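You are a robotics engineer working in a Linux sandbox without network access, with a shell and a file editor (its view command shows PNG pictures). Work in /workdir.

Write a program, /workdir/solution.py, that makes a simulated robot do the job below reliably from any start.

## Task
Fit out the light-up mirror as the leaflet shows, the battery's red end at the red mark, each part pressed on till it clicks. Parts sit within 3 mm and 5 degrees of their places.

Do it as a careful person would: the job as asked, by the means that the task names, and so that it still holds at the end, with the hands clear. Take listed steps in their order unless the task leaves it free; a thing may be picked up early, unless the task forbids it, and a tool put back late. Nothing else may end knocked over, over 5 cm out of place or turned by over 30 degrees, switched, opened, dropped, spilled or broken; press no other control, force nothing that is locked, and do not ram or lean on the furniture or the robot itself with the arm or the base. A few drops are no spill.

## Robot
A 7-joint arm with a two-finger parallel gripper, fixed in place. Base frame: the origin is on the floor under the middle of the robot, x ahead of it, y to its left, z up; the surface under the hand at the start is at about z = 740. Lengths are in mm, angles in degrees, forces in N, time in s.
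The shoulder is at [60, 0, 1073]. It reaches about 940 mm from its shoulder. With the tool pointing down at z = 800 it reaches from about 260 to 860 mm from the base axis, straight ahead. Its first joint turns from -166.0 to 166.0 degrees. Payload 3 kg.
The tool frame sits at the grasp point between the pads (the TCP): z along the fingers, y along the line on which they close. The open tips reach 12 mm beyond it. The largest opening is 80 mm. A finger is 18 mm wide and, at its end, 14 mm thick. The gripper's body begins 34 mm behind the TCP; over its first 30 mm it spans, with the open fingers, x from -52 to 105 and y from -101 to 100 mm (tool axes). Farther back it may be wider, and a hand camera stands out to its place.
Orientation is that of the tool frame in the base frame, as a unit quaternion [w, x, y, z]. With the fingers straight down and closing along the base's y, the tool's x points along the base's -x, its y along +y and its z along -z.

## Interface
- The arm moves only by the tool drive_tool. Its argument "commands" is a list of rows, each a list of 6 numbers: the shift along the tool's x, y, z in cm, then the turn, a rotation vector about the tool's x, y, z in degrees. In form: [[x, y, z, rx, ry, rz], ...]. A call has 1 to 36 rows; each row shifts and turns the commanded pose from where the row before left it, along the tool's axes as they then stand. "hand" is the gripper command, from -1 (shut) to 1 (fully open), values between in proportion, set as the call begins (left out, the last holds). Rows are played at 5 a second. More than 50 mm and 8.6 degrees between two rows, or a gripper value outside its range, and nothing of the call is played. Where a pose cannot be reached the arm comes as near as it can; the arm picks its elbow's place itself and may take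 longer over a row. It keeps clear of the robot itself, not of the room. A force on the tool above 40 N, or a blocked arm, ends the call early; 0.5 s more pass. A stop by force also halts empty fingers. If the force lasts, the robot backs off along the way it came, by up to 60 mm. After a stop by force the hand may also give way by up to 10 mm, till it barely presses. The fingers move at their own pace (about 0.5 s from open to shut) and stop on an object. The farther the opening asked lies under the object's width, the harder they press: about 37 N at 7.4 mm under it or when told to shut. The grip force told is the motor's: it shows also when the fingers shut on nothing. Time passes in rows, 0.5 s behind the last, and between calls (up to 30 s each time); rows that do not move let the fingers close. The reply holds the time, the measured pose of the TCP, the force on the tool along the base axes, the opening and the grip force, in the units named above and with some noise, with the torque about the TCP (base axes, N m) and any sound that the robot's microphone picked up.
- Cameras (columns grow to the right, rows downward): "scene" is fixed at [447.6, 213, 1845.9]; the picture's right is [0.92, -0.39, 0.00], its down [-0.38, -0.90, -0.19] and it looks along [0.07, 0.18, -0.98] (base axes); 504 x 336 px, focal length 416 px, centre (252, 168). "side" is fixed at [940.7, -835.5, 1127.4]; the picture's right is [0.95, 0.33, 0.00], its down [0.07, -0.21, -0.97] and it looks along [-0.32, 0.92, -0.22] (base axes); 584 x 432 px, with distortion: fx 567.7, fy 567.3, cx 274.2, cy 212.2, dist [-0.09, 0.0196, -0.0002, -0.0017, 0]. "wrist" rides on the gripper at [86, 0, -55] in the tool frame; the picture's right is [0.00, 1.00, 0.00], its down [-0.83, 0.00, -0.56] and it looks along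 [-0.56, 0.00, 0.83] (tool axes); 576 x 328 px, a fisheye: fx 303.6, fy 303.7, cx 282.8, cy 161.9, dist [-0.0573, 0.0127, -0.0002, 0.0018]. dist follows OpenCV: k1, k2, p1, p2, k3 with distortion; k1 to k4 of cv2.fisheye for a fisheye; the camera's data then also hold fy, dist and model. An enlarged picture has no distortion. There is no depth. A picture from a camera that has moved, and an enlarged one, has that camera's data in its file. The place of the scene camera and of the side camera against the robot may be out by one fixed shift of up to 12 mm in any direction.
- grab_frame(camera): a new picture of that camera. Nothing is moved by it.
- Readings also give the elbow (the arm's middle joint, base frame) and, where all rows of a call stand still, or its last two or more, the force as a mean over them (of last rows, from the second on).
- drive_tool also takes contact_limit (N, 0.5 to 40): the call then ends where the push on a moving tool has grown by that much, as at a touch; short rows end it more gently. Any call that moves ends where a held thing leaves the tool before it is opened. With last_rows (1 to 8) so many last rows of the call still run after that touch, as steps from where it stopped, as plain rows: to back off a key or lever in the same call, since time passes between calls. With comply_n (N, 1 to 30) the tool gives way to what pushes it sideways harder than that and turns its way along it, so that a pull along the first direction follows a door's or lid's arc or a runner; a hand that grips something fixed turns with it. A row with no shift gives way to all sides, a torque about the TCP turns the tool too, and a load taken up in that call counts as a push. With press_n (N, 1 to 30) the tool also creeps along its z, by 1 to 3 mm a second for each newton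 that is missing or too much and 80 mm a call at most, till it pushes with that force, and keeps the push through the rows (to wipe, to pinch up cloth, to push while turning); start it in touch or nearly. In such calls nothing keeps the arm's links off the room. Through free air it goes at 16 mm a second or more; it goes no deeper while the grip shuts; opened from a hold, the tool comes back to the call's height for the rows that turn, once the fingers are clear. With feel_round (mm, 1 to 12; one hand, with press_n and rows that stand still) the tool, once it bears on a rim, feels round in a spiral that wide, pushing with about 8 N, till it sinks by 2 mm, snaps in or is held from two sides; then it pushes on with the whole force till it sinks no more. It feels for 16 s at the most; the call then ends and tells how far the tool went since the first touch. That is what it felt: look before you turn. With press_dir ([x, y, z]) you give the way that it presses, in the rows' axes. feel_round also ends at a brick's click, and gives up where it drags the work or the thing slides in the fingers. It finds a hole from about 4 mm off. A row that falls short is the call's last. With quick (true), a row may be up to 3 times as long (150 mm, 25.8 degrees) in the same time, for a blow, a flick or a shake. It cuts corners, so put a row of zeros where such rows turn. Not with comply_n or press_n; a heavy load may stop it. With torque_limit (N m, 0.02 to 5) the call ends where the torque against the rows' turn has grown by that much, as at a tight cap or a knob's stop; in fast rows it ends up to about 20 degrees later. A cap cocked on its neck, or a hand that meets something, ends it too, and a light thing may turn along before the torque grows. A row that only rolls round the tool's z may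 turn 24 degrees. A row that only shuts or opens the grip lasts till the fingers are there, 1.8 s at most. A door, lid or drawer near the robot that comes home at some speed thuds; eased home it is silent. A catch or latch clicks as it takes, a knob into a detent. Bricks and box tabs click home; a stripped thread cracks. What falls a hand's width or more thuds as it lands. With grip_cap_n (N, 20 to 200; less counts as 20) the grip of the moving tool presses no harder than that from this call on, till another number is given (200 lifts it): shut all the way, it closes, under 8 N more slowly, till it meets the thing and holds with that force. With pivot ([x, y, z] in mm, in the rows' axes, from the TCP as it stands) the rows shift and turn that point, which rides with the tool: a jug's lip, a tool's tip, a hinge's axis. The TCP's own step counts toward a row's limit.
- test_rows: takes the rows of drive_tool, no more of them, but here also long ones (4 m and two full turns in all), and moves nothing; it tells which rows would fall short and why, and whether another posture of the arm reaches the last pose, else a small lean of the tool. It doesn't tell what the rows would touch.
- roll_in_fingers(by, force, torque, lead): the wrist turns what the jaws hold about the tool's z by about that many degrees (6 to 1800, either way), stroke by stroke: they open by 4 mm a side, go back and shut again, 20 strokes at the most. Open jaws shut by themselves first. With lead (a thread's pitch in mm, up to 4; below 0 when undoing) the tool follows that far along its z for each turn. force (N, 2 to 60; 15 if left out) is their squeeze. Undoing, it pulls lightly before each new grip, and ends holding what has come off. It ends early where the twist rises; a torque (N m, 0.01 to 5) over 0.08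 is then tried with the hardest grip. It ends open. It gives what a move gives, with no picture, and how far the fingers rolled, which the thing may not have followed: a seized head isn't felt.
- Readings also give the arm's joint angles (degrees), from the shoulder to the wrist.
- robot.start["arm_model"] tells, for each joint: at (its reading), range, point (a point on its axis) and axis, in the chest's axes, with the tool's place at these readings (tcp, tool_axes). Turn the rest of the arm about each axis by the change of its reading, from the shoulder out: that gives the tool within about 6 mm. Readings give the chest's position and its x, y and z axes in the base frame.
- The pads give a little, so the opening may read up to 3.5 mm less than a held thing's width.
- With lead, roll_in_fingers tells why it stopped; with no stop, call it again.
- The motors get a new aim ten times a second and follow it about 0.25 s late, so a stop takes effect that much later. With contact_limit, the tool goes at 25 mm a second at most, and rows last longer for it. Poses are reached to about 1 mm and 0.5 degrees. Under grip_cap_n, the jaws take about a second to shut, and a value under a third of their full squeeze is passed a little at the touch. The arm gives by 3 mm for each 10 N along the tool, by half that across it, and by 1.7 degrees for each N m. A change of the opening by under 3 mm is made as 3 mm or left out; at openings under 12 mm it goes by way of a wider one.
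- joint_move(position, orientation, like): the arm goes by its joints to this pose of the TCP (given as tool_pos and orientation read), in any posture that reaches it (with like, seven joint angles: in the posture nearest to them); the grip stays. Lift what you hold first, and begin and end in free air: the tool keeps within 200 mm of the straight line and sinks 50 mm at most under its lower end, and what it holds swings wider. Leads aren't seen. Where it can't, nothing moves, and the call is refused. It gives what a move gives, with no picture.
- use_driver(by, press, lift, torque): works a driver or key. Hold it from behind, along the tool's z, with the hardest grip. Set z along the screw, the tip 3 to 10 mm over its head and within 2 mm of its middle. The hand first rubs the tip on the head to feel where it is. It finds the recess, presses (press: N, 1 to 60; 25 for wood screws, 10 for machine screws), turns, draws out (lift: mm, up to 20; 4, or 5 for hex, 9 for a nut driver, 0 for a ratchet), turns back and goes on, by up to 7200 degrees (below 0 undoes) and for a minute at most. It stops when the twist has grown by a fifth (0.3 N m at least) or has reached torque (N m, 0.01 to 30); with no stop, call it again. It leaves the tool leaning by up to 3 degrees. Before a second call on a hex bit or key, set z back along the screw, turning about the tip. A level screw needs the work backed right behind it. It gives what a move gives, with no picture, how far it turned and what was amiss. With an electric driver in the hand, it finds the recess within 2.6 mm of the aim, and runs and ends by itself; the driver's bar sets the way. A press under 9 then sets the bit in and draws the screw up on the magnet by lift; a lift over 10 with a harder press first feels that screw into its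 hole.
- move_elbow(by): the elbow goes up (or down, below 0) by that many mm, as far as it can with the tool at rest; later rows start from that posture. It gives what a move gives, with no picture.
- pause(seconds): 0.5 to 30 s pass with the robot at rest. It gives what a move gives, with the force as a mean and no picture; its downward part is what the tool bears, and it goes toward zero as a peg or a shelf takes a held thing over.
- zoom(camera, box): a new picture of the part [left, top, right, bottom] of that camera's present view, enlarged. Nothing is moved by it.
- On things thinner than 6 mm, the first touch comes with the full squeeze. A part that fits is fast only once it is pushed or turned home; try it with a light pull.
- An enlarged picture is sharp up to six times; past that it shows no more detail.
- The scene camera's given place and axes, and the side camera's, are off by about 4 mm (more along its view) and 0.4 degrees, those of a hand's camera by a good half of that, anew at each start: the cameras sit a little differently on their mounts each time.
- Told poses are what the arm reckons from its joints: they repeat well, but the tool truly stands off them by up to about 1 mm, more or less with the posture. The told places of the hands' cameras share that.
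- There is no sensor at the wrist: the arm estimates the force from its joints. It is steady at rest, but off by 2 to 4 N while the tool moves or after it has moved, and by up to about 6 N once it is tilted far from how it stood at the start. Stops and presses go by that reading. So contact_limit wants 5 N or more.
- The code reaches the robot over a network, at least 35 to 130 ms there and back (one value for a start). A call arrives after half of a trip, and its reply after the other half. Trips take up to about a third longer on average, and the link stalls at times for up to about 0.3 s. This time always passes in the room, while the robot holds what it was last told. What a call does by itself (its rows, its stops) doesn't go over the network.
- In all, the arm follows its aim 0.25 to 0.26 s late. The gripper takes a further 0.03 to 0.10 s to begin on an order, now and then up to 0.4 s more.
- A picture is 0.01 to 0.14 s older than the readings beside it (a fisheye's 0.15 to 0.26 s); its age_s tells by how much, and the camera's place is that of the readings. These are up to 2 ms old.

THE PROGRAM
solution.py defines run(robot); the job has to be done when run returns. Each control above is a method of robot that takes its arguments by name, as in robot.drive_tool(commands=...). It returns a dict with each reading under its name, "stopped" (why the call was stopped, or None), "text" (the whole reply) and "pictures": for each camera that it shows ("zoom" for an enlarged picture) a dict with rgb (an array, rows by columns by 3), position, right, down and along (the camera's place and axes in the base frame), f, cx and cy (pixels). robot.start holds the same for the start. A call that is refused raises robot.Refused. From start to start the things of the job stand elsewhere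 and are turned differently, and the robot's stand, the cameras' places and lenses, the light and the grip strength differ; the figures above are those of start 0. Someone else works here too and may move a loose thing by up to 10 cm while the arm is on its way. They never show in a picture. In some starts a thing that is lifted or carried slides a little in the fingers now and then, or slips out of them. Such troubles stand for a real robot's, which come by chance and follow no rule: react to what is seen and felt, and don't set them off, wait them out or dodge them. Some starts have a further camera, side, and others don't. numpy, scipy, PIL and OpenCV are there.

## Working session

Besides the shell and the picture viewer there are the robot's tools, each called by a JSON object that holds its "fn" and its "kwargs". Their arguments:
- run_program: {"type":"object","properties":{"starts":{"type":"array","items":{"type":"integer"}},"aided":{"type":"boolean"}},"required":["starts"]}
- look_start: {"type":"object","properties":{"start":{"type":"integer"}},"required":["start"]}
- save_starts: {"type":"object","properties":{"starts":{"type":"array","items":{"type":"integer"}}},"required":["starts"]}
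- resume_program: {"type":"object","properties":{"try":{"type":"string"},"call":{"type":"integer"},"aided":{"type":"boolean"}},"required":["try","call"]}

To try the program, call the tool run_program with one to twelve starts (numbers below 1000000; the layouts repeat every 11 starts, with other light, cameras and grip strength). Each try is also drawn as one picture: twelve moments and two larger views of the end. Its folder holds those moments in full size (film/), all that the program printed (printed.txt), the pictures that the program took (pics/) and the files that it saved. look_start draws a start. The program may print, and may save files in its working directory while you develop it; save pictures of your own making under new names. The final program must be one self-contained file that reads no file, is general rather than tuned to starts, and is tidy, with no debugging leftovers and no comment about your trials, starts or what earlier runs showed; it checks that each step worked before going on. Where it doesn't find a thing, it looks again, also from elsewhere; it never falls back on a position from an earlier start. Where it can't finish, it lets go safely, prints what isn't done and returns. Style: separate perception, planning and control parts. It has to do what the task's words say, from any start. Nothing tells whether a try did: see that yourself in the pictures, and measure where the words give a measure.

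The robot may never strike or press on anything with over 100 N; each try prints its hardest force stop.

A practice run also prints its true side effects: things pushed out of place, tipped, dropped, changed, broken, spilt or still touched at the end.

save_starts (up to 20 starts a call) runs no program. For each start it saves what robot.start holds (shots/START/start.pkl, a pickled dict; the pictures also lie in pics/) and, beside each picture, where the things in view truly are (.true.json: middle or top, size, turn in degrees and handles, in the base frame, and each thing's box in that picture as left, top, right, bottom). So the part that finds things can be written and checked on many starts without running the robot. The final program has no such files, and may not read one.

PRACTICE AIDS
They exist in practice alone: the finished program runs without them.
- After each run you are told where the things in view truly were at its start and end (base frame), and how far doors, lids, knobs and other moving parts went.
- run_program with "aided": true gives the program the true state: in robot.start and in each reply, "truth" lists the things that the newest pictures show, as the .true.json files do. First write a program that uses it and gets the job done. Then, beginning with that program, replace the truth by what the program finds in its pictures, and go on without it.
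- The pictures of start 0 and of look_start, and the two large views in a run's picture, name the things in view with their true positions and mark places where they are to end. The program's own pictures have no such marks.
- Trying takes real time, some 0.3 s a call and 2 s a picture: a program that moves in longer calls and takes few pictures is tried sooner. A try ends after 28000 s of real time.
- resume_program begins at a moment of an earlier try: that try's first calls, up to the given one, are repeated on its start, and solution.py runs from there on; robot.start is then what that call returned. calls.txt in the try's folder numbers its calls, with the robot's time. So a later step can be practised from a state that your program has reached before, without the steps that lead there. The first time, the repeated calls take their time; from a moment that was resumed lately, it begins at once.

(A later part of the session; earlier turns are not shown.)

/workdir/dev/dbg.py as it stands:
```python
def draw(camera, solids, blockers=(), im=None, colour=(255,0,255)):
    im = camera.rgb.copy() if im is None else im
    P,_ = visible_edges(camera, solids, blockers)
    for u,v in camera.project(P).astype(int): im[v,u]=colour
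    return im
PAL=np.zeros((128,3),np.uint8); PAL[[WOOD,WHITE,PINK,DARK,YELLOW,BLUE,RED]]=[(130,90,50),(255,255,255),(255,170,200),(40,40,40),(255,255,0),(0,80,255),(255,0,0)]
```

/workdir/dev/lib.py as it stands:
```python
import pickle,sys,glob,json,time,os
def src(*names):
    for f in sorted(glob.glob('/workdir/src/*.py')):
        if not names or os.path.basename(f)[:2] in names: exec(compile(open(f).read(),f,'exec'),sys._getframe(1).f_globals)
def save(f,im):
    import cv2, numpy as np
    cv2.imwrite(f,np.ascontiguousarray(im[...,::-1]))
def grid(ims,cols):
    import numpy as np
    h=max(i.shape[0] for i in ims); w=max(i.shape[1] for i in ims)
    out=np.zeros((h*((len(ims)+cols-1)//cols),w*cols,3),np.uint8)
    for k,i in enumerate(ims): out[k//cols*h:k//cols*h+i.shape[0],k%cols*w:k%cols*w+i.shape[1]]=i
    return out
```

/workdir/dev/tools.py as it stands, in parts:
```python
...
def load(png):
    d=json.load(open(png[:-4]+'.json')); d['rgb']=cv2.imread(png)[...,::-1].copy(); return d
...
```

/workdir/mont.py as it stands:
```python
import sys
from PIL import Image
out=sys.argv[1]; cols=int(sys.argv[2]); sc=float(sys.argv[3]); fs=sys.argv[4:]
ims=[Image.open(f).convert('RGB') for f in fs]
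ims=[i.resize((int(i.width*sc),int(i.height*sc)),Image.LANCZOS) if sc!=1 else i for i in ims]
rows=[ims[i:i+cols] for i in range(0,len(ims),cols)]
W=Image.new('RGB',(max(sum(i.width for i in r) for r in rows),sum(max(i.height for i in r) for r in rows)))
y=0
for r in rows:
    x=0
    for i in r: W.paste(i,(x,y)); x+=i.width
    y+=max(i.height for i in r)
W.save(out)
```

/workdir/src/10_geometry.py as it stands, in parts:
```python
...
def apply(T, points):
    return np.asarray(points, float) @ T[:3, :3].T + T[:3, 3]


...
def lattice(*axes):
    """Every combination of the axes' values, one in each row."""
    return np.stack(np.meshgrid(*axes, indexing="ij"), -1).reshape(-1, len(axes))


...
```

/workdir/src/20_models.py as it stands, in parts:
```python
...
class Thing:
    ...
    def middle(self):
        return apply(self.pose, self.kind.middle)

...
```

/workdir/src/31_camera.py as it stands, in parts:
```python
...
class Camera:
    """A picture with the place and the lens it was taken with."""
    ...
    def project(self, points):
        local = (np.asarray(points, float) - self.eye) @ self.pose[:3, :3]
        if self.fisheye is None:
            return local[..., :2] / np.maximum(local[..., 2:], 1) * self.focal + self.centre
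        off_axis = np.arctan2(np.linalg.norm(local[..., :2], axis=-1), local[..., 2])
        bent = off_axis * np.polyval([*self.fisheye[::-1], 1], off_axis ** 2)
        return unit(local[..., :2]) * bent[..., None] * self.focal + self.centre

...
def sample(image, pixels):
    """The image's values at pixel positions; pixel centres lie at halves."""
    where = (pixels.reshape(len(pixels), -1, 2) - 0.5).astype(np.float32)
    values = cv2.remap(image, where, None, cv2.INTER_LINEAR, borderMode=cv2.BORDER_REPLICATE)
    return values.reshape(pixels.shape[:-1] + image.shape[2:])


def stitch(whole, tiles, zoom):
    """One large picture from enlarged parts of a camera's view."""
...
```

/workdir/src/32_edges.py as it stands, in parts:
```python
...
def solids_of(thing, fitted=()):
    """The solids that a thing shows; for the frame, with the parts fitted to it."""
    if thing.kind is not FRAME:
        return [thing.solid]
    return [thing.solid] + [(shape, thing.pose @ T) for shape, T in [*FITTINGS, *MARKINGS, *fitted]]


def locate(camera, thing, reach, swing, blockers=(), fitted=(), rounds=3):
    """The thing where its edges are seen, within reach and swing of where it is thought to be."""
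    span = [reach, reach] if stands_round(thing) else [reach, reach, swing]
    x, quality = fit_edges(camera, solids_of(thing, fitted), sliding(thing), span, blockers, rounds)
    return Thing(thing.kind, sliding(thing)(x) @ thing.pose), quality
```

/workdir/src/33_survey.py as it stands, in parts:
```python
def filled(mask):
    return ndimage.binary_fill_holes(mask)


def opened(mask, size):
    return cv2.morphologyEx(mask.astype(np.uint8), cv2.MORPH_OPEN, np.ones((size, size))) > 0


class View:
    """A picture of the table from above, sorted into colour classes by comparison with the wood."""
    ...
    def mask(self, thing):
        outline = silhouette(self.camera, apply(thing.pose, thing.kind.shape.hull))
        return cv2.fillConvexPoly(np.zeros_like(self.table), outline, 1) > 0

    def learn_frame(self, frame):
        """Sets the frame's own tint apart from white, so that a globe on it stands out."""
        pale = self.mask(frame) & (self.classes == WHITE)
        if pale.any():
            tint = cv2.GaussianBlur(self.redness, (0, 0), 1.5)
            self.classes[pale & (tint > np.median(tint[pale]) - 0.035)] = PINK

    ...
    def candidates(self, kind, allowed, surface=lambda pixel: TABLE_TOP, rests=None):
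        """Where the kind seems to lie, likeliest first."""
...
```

View /workdir/m1.png

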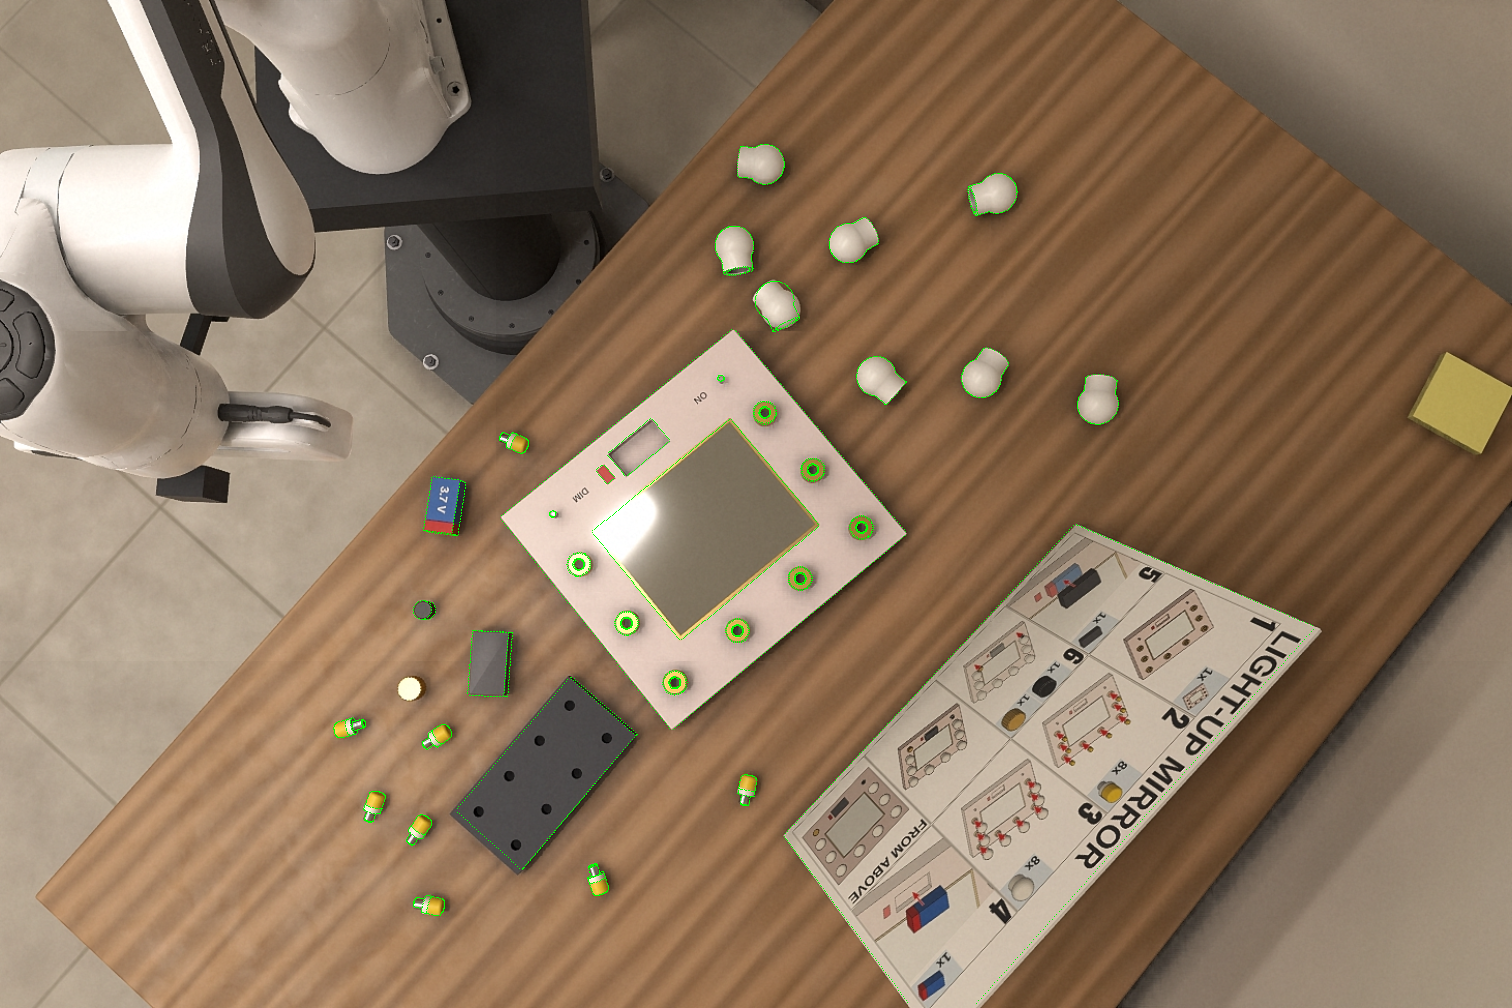

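```bash
cd /workdir/dev && cat > t6.py <<'E'
from lib import *; src('10','20','31','32','33'); exec(open('dbg.py').read())
K={k.name:k for k in PARTS+[FRAME,RACK,LEAFLET]}
found=pickle.load(open('found.pkl','rb')); ims=[]
for d in sorted(glob.glob('/workdir/runs/018_*')):
    n=d.split('start')[1]
    s=pickle.load(open(d+'/survey.pkl','rb')); c=stitch(Camera(s['whole']),[Camera(t) for t in s['tiles']],3)
    T=dict(found[n]); 
    def ortho(T,z,hw,hh,k):
        P=apply(T,lattice(np.arange(-hw,hw,1/k),np.arange(-hh,hh,1/k),[z])).reshape(int(2*hw*k),-1,3)
        return sample(c.rgb,c.project(P)).transpose(1,0,2).copy()
    im=ortho(T['rack'],15,100,60,2.5)
    for x in range(-100,100,10): im[:6,int((x+100)*2.5)]=255
    for y in range(-60,60,10): im[int((y+60)*2.5),:6]=255
    ims.append(im)
    m=np.abs(im.astype(float)[...,0]-im[...,2])<14; ys,xs=np.nonzero(opened(filled(m),25)); print(n,np.ptp(xs)/2.5,np.ptp(ys)/2.5)
    if n=='5':
        v=View(c); F=Thing(FRAME,T['frame']); v.learn_frame(F)
        for l,r in v.candidates(LAMP,(v.table>0)&~v.mask(F))[:12]: print(round(l,2),r.middle.round(),locate(c,r,3,12,rounds=2)[1].round(2))
        im=c.rgb.copy()
        for k,P in found[n]: draw(c,solids_of(Thing(K[k],P)),im=im,colour=(0,255,0))
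        ims.append(im[620:920,700:1200]); ims.append(PAL[v.classes][620:920,700:1200])
save('/workdir/m1.png',grid(ims,4))
E
python3 t6.py
```

```text
1 171.2 88.8
14 174.4 89.2
18 170.4 87.2
21 173.6 88.4
23 173.6 86.8
4 174.0 88.8
5 170.8 87.2
0.98 [535. 187. 748.] 0.79
0.97 [670.  25. 748.] 0.82
0.97 [484.  24. 748.] 0.81
0.96 [403. 129. 748.] 0.94
0.96 [502. 132. 748.] 0.89
0.96 [573.   1. 748.] 0.84
0.95 [582. 166. 748.] 0.8
0.95 [891. 727. 748.] 0.69
0.9 [774. 617. 748.] 0.62
6 170.8 86.8
8 174.8 90.0
9 170.8 90.0
```

View /workdir/m1.png

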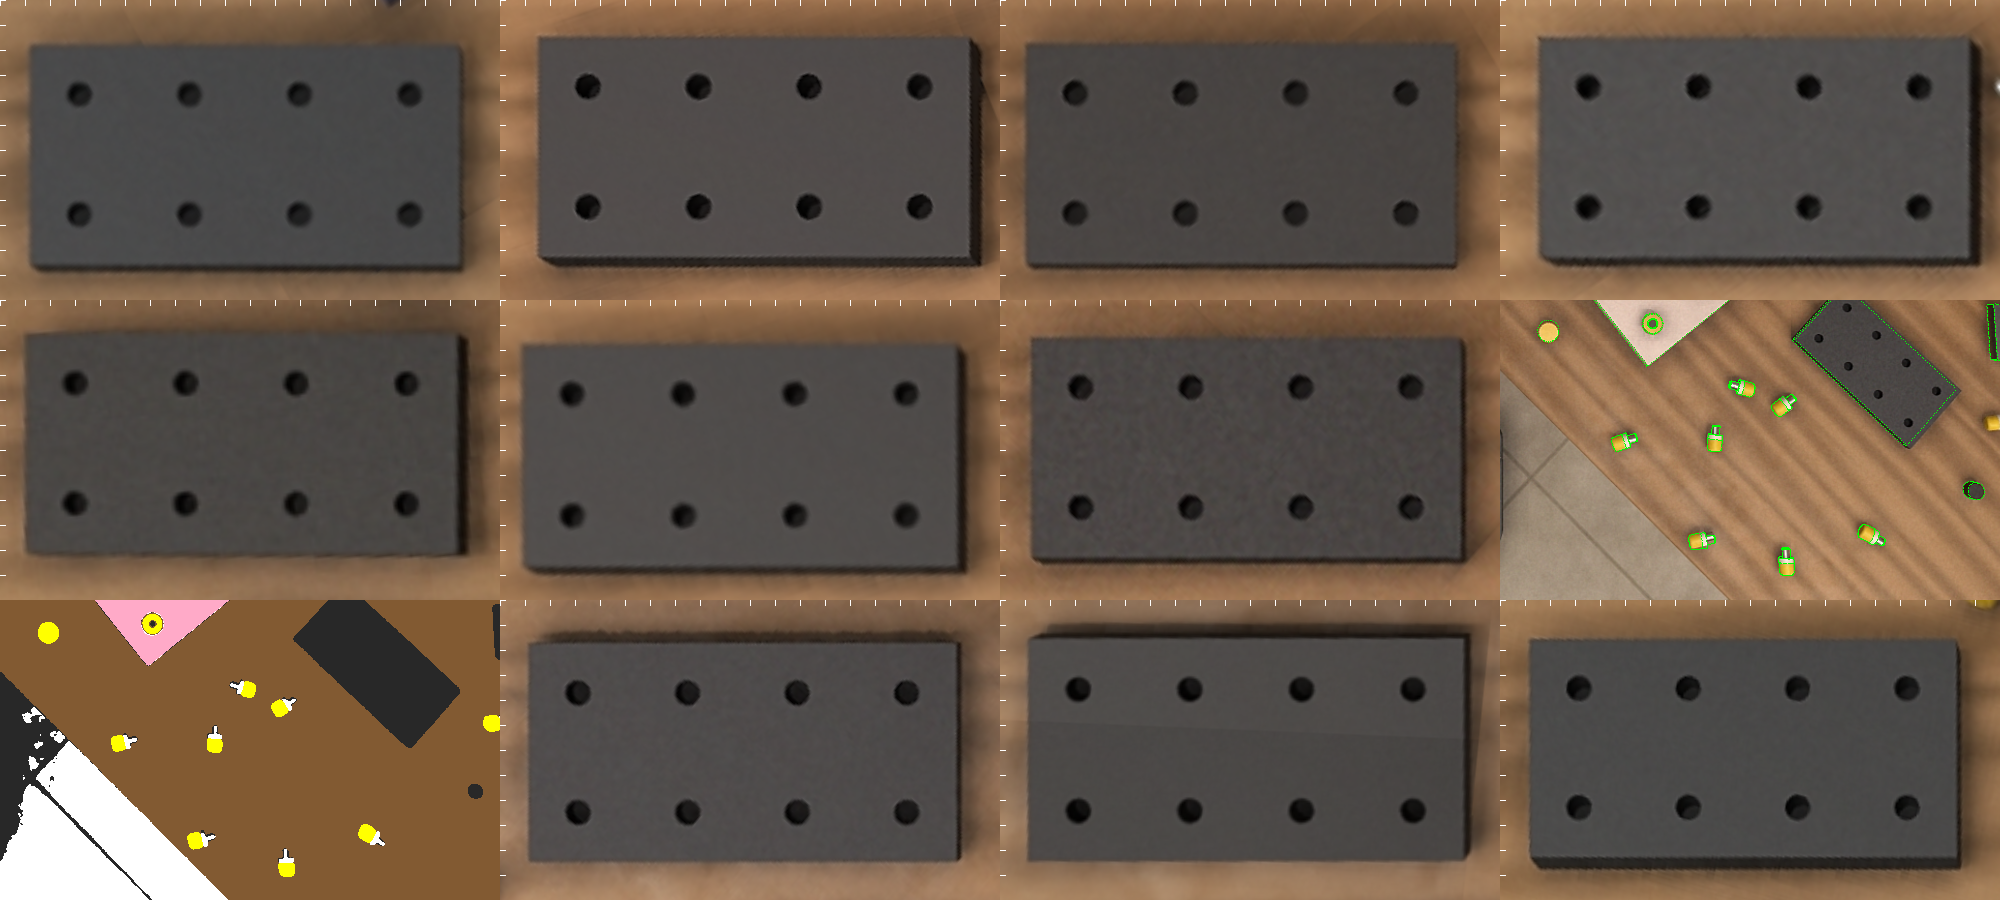

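```bash
cd /workdir && ls runs/015_start0/pics/*.png runs/013_start0/pics/*.png | wc -l; python3 mont.py m1.png 4 0.75 $(ls runs/015_start0/pics/*zoom.png | sed -n '4,11p') $(ls runs/013_start0/pics/*zoom.png | sed -n '1,4p')
```

```text
36
```

View /workdir/m1.png

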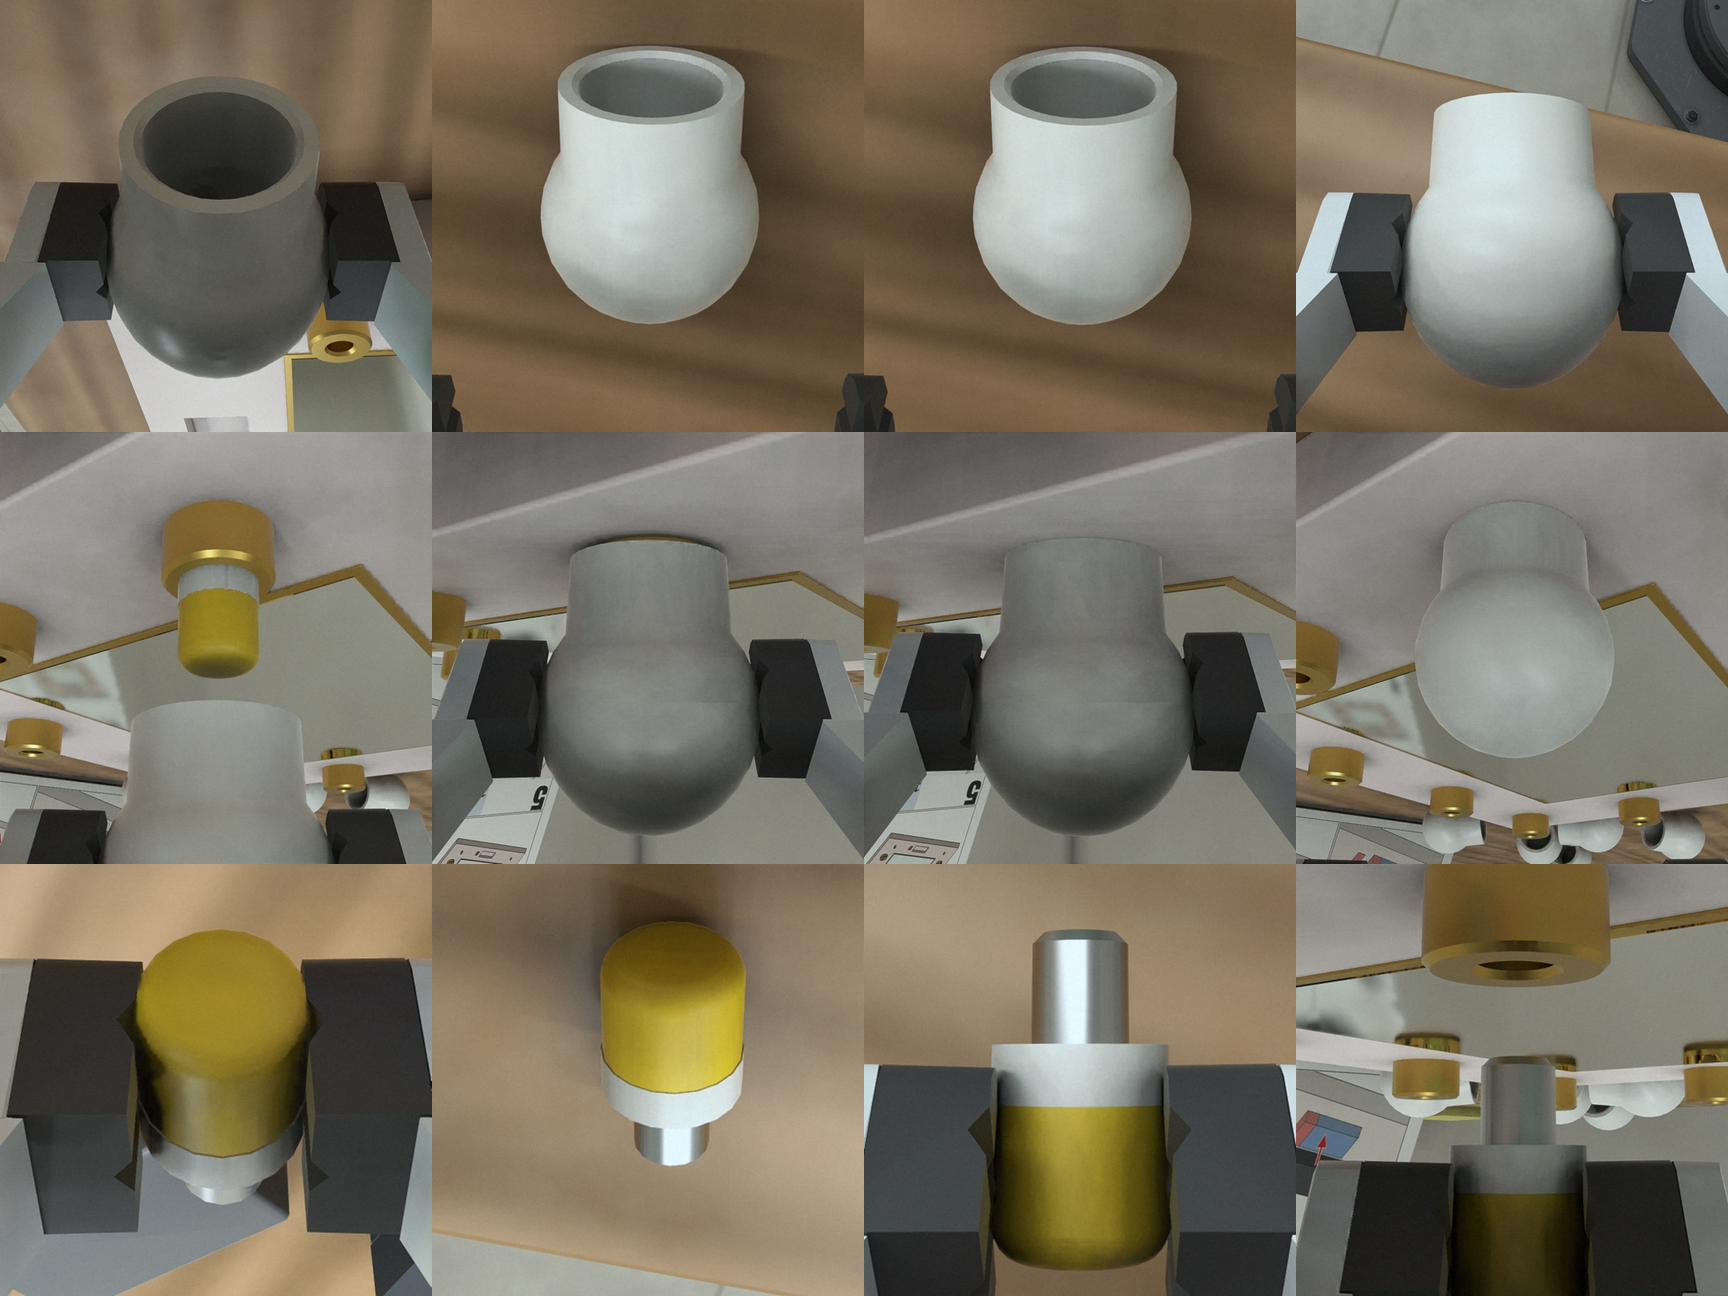

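```bash
cd /workdir && ls -la . src dev runs 2>/dev/null | head -120 && wc -l src/*.py && cat src/10_geometry.py src/20_models.py
```

```text
.:
total 9936
drwxr-xr-x  8 agent agent    4096 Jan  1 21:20 .
drwxr-xr-x 22 root  root     4096 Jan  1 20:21 ..
-rw-r--r--  1 agent agent 2930141 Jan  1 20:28 all_scene.png
drwxr-xr-x  2 agent agent    4096 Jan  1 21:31 dev
-rw-r--r--  1 agent agent 2728413 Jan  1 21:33 m1.png
-rw-r--r--  1 agent agent 2581367 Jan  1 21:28 m2.png
-rw-r--r--  1 agent agent 1871488 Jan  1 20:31 m3.png
-rw-r--r--  1 agent agent     530 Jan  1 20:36 mont.py
drwxr-xr-x  2 agent agent    4096 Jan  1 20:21 pics
drwxr-xr-x 27 agent agent    4096 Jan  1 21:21 runs
drwxr-xr-x 33 agent agent    4096 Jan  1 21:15 shots
-rw-r--r--  1 agent agent   13523 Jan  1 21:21 solution.py
drwxr-xr-x  2 agent agent    4096 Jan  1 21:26 src
drwxr-xr-x  3 agent agent    4096 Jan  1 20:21 start0

dev:
total 20612
drwxr-xr-x 2 agent agent     4096 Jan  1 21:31 .
drwxr-xr-x 8 agent agent     4096 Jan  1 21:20 ..
-rw-r--r-- 1 agent agent     7746 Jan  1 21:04 base.py
-rw-r--r-- 1 agent agent     3300 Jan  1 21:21 c1.py
-rw-r--r-- 1 agent agent      404 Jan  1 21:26 dbg.py
-rw-r--r-- 1 agent agent      876 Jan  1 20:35 e1.py
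-rw-r--r-- 1 agent agent     1156 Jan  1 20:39 e2.py
-rw-r--r-- 1 agent agent      987 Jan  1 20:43 e3.py
-rw-r--r-- 1 agent agent      555 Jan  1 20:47 e4.py
-rw-r--r-- 1 agent agent     1101 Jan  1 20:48 e5.py
-rw-r--r-- 1 agent agent     1750 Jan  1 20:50 e6.py
-rw-r--r-- 1 agent agent     2349 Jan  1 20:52 e7.py
-rw-r--r-- 1 agent agent     2701 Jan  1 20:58 e8.py
-rw-r--r-- 1 agent agent      911 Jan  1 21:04 e9.py
-rw-r--r-- 1 agent agent     9351 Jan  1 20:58 fit.py
-rw-r--r-- 1 agent agent    37490 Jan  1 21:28 found.pkl
-rw-r--r-- 1 agent agent      617 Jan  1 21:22 lib.py
-rw-r--r-- 1 agent agent      467 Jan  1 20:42 m1.py
-rw-r--r-- 1 agent agent     1990 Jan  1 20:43 m2.py
-rw-r--r-- 1 agent agent     1407 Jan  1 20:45 m3.py
-rw-r--r-- 1 agent agent     1775 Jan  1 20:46 m4.py
-rw-r--r-- 1 agent agent     1860 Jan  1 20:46 m5.py
-rw-r--r-- 1 agent agent     2139 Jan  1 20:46 m6.py
-rw-r--r-- 1 agent agent      520 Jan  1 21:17 m7.py
-rw-r--r-- 1 agent agent     1526 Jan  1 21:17 m8.py
-rw-r--r-- 1 agent agent    12396 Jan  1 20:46 obs.pkl
-rw-r--r-- 1 agent agent 20909599 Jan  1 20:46 parts.pkl
-rw-r--r-- 1 agent agent      627 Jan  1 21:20 t1.py
-rw-r--r-- 1 agent agent      411 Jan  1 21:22 t2.py
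-rw-r--r-- 1 agent agent     1372 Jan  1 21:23 t3.py
-rw-r--r-- 1 agent agent      877 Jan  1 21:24 t4.py
-rw-r--r-- 1 agent agent     1228 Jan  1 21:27 t5.py
-rw-r--r-- 1 agent agent     1340 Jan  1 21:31 t6.py
-rw-r--r-- 1 agent agent      559 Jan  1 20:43 tools.py

runs:
total 108
drwxr-xr-x 27 agent agent 4096 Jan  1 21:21 .
drwxr-xr-x  8 agent agent 4096 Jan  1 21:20 ..
drwxr-xr-x  3 agent agent 4096 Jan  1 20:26 002_start1
drwxr-xr-x  4 agent agent 4096 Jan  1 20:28 003_start0
drwxr-xr-x  4 agent agent 4096 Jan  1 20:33 004_start0
drwxr-xr-x  4 agent agent 4096 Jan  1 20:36 005_start0
drwxr-xr-x  4 agent agent 4096 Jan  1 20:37 006_start0
drwxr-xr-x  4 agent agent 4096 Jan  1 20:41 007_start0
drwxr-xr-x  4 agent agent 4096 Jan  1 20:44 008_start0
drwxr-xr-x  4 agent agent 4096 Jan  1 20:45 009_start0
drwxr-xr-x  4 agent agent 4096 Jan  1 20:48 010_start0
drwxr-xr-x  4 agent agent 4096 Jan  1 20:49 011_start0
drwxr-xr-x  4 agent agent 4096 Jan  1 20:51 012_start0
drwxr-xr-x  4 agent agent 4096 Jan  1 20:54 013_start0
drwxr-xr-x  4 agent agent 4096 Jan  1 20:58 014_start0
drwxr-xr-x  4 agent agent 4096 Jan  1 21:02 015_start0
drwxr-xr-x  4 agent agent 4096 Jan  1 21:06 016_start0
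drwxr-xr-x  4 agent agent 4096 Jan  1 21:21 018_start1
drwxr-xr-x  4 agent agent 4096 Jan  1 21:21 018_start14
drwxr-xr-x  4 agent agent 4096 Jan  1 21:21 018_start18
drwxr-xr-x  4 agent agent 4096 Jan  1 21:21 018_start21
drwxr-xr-x  4 agent agent 4096 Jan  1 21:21 018_start23
drwxr-xr-x  4 agent agent 4096 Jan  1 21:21 018_start4
drwxr-xr-x  4 agent agent 4096 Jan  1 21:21 018_start5
drwxr-xr-x  4 agent agent 4096 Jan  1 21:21 018_start6
drwxr-xr-x  4 agent agent 4096 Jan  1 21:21 018_start8
drwxr-xr-x  4 agent agent 4096 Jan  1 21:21 018_start9

src:
total 56
drwxr-xr-x 2 agent agent 4096 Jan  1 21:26 .
drwxr-xr-x 8 agent agent 4096 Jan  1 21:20 ..
-rw-r--r-- 1 agent agent 2708 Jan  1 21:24 10_geometry.py
-rw-r--r-- 1 agent agent 9825 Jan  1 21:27 20_models.py
-rw-r--r-- 1 agent agent 3140 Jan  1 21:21 31_camera.py
-rw-r--r-- 1 agent agent 7063 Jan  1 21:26 32_edges.py
-rw-r--r-- 1 agent agent 9447 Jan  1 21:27 33_survey.py
-rw-r--r-- 1 agent agent 4412 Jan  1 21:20 41_kinematics.py
  102 src/10_geometry.py
  198 src/20_models.py
   74 src/31_camera.py
  136 src/32_edges.py
  173 src/33_survey.py
   80 src/41_kinematics.py
  763 total
"""Fits out the light-up mirror in the leaflet's order: lamps, globes, battery, cover, button, knob.

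Sections: geometry, models of the things, perception, planning, control, and the job itself.
Lengths are in mm, angles in degrees (joint angles in radians), forces in N, poses are 4 x 4.
"""
from copy import copy
from dataclasses import dataclass, field, replace

import cv2
import numpy as np
from scipy import ndimage, optimize
from scipy.spatial import ConvexHull
from scipy.spatial.transform import Rotation

# ======================================================================================
# Geometry
# ======================================================================================

X, Y, Z = np.eye(3)


def unit(v):
    v = np.asarray(v, float)
    return v / np.maximum(np.linalg.norm(v, axis=-1, keepdims=True), 1e-12)


def wrap(angle):
    return (angle + 180) % 360 - 180


def pose(axes=np.eye(3), origin=(0, 0, 0)):
    T = np.eye(4)
    T[:3, :3], T[:3, 3] = axes, origin
    return T


def shift(*origin):
    return pose(origin=origin)


def turn(axis, angle):
    return pose(Rotation.from_rotvec(axis * np.radians(angle)).as_matrix())


def screw(x):
    """The pose of a shift x[:3] and a rotation vector x[3:]."""
    return pose(Rotation.from_rotvec(np.radians(x[3:])).as_matrix(), x[:3])


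def flat(x, y, z, yaw=0.0):
    """A level pose."""
    c, s = np.cos(np.radians(yaw)), np.sin(np.radians(yaw))
    return np.array([[c, -s, 0, x], [s, c, 0, y], [0, 0, 1, z], [0, 0, 0, 1.0]])


def inverse(T):
    return pose(T[:3, :3].T, -T[:3, :3].T @ T[:3, 3])


def apply(T, points):
    return np.asarray(points, float) @ T[:3, :3].T + T[:3, 3]


def raised(T, height):
    return shift(0, 0, height) @ T


def bearing(v):
    return np.degrees(np.arctan2(v[..., 1], v[..., 0]))


def heading(angle):
    angle = np.radians(angle)
    return np.stack([np.cos(angle), np.sin(angle), 0 * angle], -1)


def angle_between(A, B):
    return np.degrees(np.arccos(np.clip((np.trace(A[:3, :3].T @ B[:3, :3]) - 1) / 2, -1, 1)))


def tool_pose(origin, yaw, pitch=0.0):
    """Fingers down, closing along a level line; the camera's side faces yaw, pitch lowers it."""
    return flat(*origin, yaw) @ turn(Y, pitch) @ np.diag([1.0, -1.0, -1.0, 1.0])


def yaw_of(tool):
    return bearing(tool[..., :3, 1]) + 90


def pitch_of(tool):
    return np.degrees(np.arctan2(-tool[..., 2, 0], -tool[..., 2, 2]))


def lattice(*axes):
    """Every combination of the axes' values, one in each row."""
    return np.stack(np.meshgrid(*axes, indexing="ij"), -1).reshape(-1, len(axes))


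def spaced(low, high, step):
    return np.linspace(low, high, int(np.ceil(abs(high - low) / step)) + 1)


# ======================================================================================
# Models of the things and of the hand
# ======================================================================================

TABLE_TOP = 740.0

# Colour classes, as bits, so that a surface can allow several.
WOOD, WHITE, PINK, DARK, YELLOW, BLUE, RED = (1 << bit for bit in range(7))
ANY = 127


class Lathe:
    """A solid of revolution about z, from smooth runs of (radius, height) with their colours."""

    def __init__(self, *runs):
        profile, normals, paints = [], [], []
        for run, paint in runs:
            run = np.array(run, float)
            length = np.r_[0, np.cumsum(np.linalg.norm(np.diff(run, axis=0), axis=1))]
            at = spaced(0, length[-1], 1.2)
            profile.append(np.stack([np.interp(at, length, column) for column in run.T], 1))
            normals.append(unit(np.gradient(profile[-1], axis=0))[:, ::-1] * [1, -1])
            paints += [paint] * len(at)
        self.creases = np.cumsum([len(run) for run in profile])[:-1] - 1
        profile, normals = np.vstack(profile), np.vstack(normals)
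        self.radial = heading(np.linspace(0, 360, 73))
        self.mesh = profile[:, None, :1] * self.radial + profile[:, None, 1:] * Z
        self.mesh_normals = normals[:, None, :1] * self.radial + normals[:, None, 1:] * Z
        self.points, self.normals = self.mesh.reshape(-1, 3), self.mesh_normals.reshape(-1, 3)
        self.paints = np.repeat(paints, 73)
        self.areas = np.repeat(profile[:, 0], 73) * 0.1
        self.hull = self.points[ConvexHull(self.points).vertices]
        self.low = profile[:, 1].min() - 1
        corners = np.vstack([profile, profile[::-1] * [-1, 1]]) + [30, -self.low]
        section = cv2.fillPoly(np.zeros((600, 600), np.uint8), [np.rint(corners * 10).astype(np.int32)], 1)
        self.section = cv2.erode(section, np.ones((5, 5)))[:, 300:] > 0

    def contains(self, points):
        row = np.clip((points[..., 2] - self.low) * 10, 0, 599).astype(int)
        column = np.clip(np.hypot(points[..., 0], points[..., 1]) * 10, 0, 299).astype(int)
        return self.section[row, column]

    def edges(self, eye):
        """Points on the outline and the creases seen from the eye, and their tangents."""
        facing = ((eye - self.mesh) * self.mesh_normals).sum(-1)
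        smooth = np.setdiff1d(np.arange(len(facing) - 1), self.creases)
        points, tangents = [], []
        for a, b in ((np.s_[:, :-1], np.s_[:, 1:]), (smooth, smooth + 1)):
            flips = facing[a] * facing[b] < 0
            w = (facing[a][flips] / (facing[a][flips] - facing[b][flips]))[:, None]
            points.append(self.mesh[a][flips] * (1 - w) + self.mesh[b][flips] * w)
            normals = self.mesh_normals[a][flips] * (1 - w) + self.mesh_normals[b][flips] * w
            tangents.append(np.cross(normals, eye - points[-1]))
        for i in self.creases:
            seen = (np.maximum(facing[i], facing[i + 1]) > 0)[:-1:2]
            points.append(self.mesh[i, :-1:2][seen])
            tangents.append(np.cross(Z, self.radial[:-1:2][seen]))
        points, tangents = np.vstack(points), unit(np.vstack(tangents))
        sight = points[:, None] + unit(eye - points)[:, None] * np.arange(0.6, 45, 1.2)[:, None]
        seen = ~self.contains(sight).any(1)
        return points[seen], tangents[seen]


class Block:
    """A box between two corners; with no height it is a rectangle drawn on a surface."""

    def __init__(self, low, high, paint=lambda points: ANY, step=1.5):
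        bounds = np.array([low, high], float).T
        self.hull = lattice(*bounds)
        ticks = [spaced(*pair, step) for pair in bounds]
        points, normals, lines = [], [], []
        for i, j, k in ((0, 1, 2), (1, 2, 0), (2, 0, 1)):
            for side in (0, 1):
                points.append(lattice(*[[bounds[n, side]] if n == i else ticks[n] for n in range(3)]))
                normals += [np.eye(3)[i] * (2 * side - 1)] * len(points[-1])
                for other in (0, 1) if low[2] < high[2] else (1,) if j == 2 else (0, 1):
                    if low[2] == high[2] and i == 2 and side == 0:
                        continue
                    for along in ticks[k][1:-1]:
                        point = np.empty(3)
                        point[[i, j, k]] = bounds[i, side], bounds[j, other], along
                        lines.append([point, np.eye(3)[k], normals[-1], np.eye(3)[j] * (2 * other - 1)])
        self.points, self.normals, self.lines = np.vstack(points), np.array(normals), np.array(lines)
        self.paints = np.broadcast_to(paint(self.points), len(self.points))
        self.areas = np.full(len(self.points), step ** 2)

    def edges(self, eye):
        points, tangents = self.lines[:, 0], self.lines[:, 1]
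        seen = (np.einsum("ik,ijk->ij", eye - points, self.lines[:, 2:]) > 0).any(1)
        return points[seen], tangents[seen]


def arc(radius, centre, first, last):
    return (np.array(centre) + radius * heading(np.linspace(first, last, 40))[:, :2]).tolist()


def faceted(profile, paint):
    """Runs for a Lathe with a crease at every corner of the profile."""
    return [(pair, paint) for pair in zip(profile, profile[1:])]


def slab(length, width, height, paint=lambda points: ANY, step=1.5):
    return Block((-length / 2, -width / 2, 0), (length / 2, width / 2, height), paint, step)


def resting(shape, *turns):
    """The pose of a shape that is turned and then stands on z = 0, its middle over the origin."""
    T = np.linalg.multi_dot([np.eye(4), np.eye(4), *turns])
    middle = apply(T, (shape.hull.min(0) + shape.hull.max(0)) / 2)
    return shift(-middle[0], -middle[1], -apply(T, shape.hull)[:, 2].min()) @ T


@dataclass(eq=False)
class Kind:
    """A sort of thing. Its z points up once it is fitted."""
    name: str
    shape: object
    colour: int               # its main colour class
    breadth: tuple            # least and greatest radius of that colour's patch, seen from above
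    rests: list               # ways it lies on a level surface, the usual ones first
    grip: float = 0.0         # height on its z at which the pads take it
    seats: list = field(default_factory=list)   # its places, in the frame's axes
    spins: tuple = tuple(range(0, 360, 15))     # turns about its z that leave it the same
    entry: float = 0.0        # how far over its place it first meets the frame

    def __post_init__(self):
        self.rests = [resting(self.shape, *turns) for turns in self.rests]
        self.size = np.ptp(self.shape.hull, axis=0)
        self.middle = self.shape.hull.min(0) + self.size / 2
        self.round = isinstance(self.shape, Lathe)


UPRIGHT, INVERTED, LYING = [], [turn(X, 180)], [turn(Y, 90)]
ON_A_SIDE = [[turn(X, 90)], [turn(X, -90)]]
SOCKETS = [(-116, 100), (-39, 100), (39, 100), (116, 100), (-116, 27), (116, 27), (-116, -46), (116, -46)]
BAY, ON_PIN, DIM_PIN, RED_MARK = (0, -100), (-105, -100), (105, -100), (42, -100)
DECK = 26.0   # height of the frame's top
METAL = ANY & ~YELLOW

LAMP = Kind(
    "lamp",
    Lathe(*faceted([(0, -10), (3.35, -10), (4.35, -9), (4.35, 0)], METAL),
          *faceted([(4.35, 0), (8, 0), (8, 5)], WHITE | PINK | DARK),
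          ([(7.9, 5), *arc(4, (3.9, 14), 0, 90), (0, 18)], YELLOW)),
    YELLOW, (4, 9.5), [LYING], grip=13, seats=[(*at, DECK + 12) for at in SOCKETS], entry=10)
GLOBE = Kind(
    "globe",
    Lathe(*faceted([(12, -16), (12, -26), (15, -26)], WHITE | DARK | PINK),
          ([(15, -26), *arc(19.4, (0, 0), -39.4, 90)], WHITE)),
    WHITE, (12, 24), [[turn(Y, 85.5)], UPRIGHT], grip=0, seats=[(*at, DECK + 26) for at in SOCKETS], entry=30)
BATTERY = Kind(
    "battery", slab(53.5, 28, 22, lambda points: np.where(points[:, 0] > 16.7, RED, BLUE | DARK | WHITE)),
    BLUE, (6, 22), [UPRIGHT, *ON_A_SIDE, INVERTED], grip=22, seats=[(*BAY, DECK - 9)], spins=(0,), entry=9)
COVER = Kind(
    "cover", slab(62, 35, 18, lambda points: DARK | WHITE),
    DARK, (8, 26), [UPRIGHT, *ON_A_SIDE, INVERTED], grip=16, seats=[(*BAY, DECK)], spins=(0, 180), entry=14)
BUTTON = Kind(
    "button", Lathe(*faceted([(0, 0), (9, 0), (9, 14), (0, 14)], DARK)),
    DARK, (5, 12), [UPRIGHT, LYING, INVERTED], grip=14, seats=[(*ON_PIN, DECK)], entry=10)
KNOB = Kind(
    "knob", Lathe(*faceted([(0, 0), (12, 0), (12, 16), (0, 16)], YELLOW)),
    YELLOW, (7, 16), [UPRIGHT, LYING, INVERTED], grip=16, seats=[(*DIM_PIN, DECK)], entry=12)
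PARTS = [LAMP, GLOBE, BATTERY, COVER, BUTTON, KNOB]


def frame_paint(points):
    to_socket = np.linalg.norm(points[:, None, :2] - np.array(SOCKETS), axis=-1).min(1)
    inner = (np.abs(points[:, :2] - [0, -20]) < [135, 105]).all(1)
    return np.where(inner | (to_socket < 25), ANY, WHITE | PINK)


FRAME = Kind("frame", slab(296, 266, DECK, frame_paint, 2.5), ANY & ~WOOD, (90, 170), [UPRIGHT], spins=(0, 90, 180, 270))
RACK = Kind("rack", slab(165, 85, 15, lambda points: DARK, 2.5), DARK, (30, 55), [UPRIGHT], spins=(0, 180))
LEAFLET = Kind("leaflet", slab(420, 297, 0, lambda points: ANY & ~WOOD, 2.5), ANY & ~WOOD, (55, 220),
               [[turn(X, 60)]], spins=(0,))

SOCKET = Lathe(*faceted([(11.5, 0), (11.5, 11), (10.5, 12), (5.75, 12), (4.75, 11), (4.75, 0)], YELLOW))
FITTINGS = [(SOCKET, shift(*at, DECK)) for at in SOCKETS] + [
    (Lathe(*faceted([(3, 0), (3, height), (0, height)], METAL)), shift(*at, DECK))
    for at, height in ((ON_PIN, 10), (DIM_PIN, 12))]
MARKINGS = [(slab(175, 137, 0), shift(0, 4, DECK)), (slab(56, 29.5, 0), shift(*BAY, DECK)),
            (slab(10, 18, 0), shift(*RED_MARK, DECK))]


@dataclass(eq=False)
class Thing:
    kind: Kind
    pose: np.ndarray

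    @property
    def middle(self):
        return apply(self.pose, self.kind.middle)

    @property
    def solid(self):
        return self.kind.shape, self.pose
```

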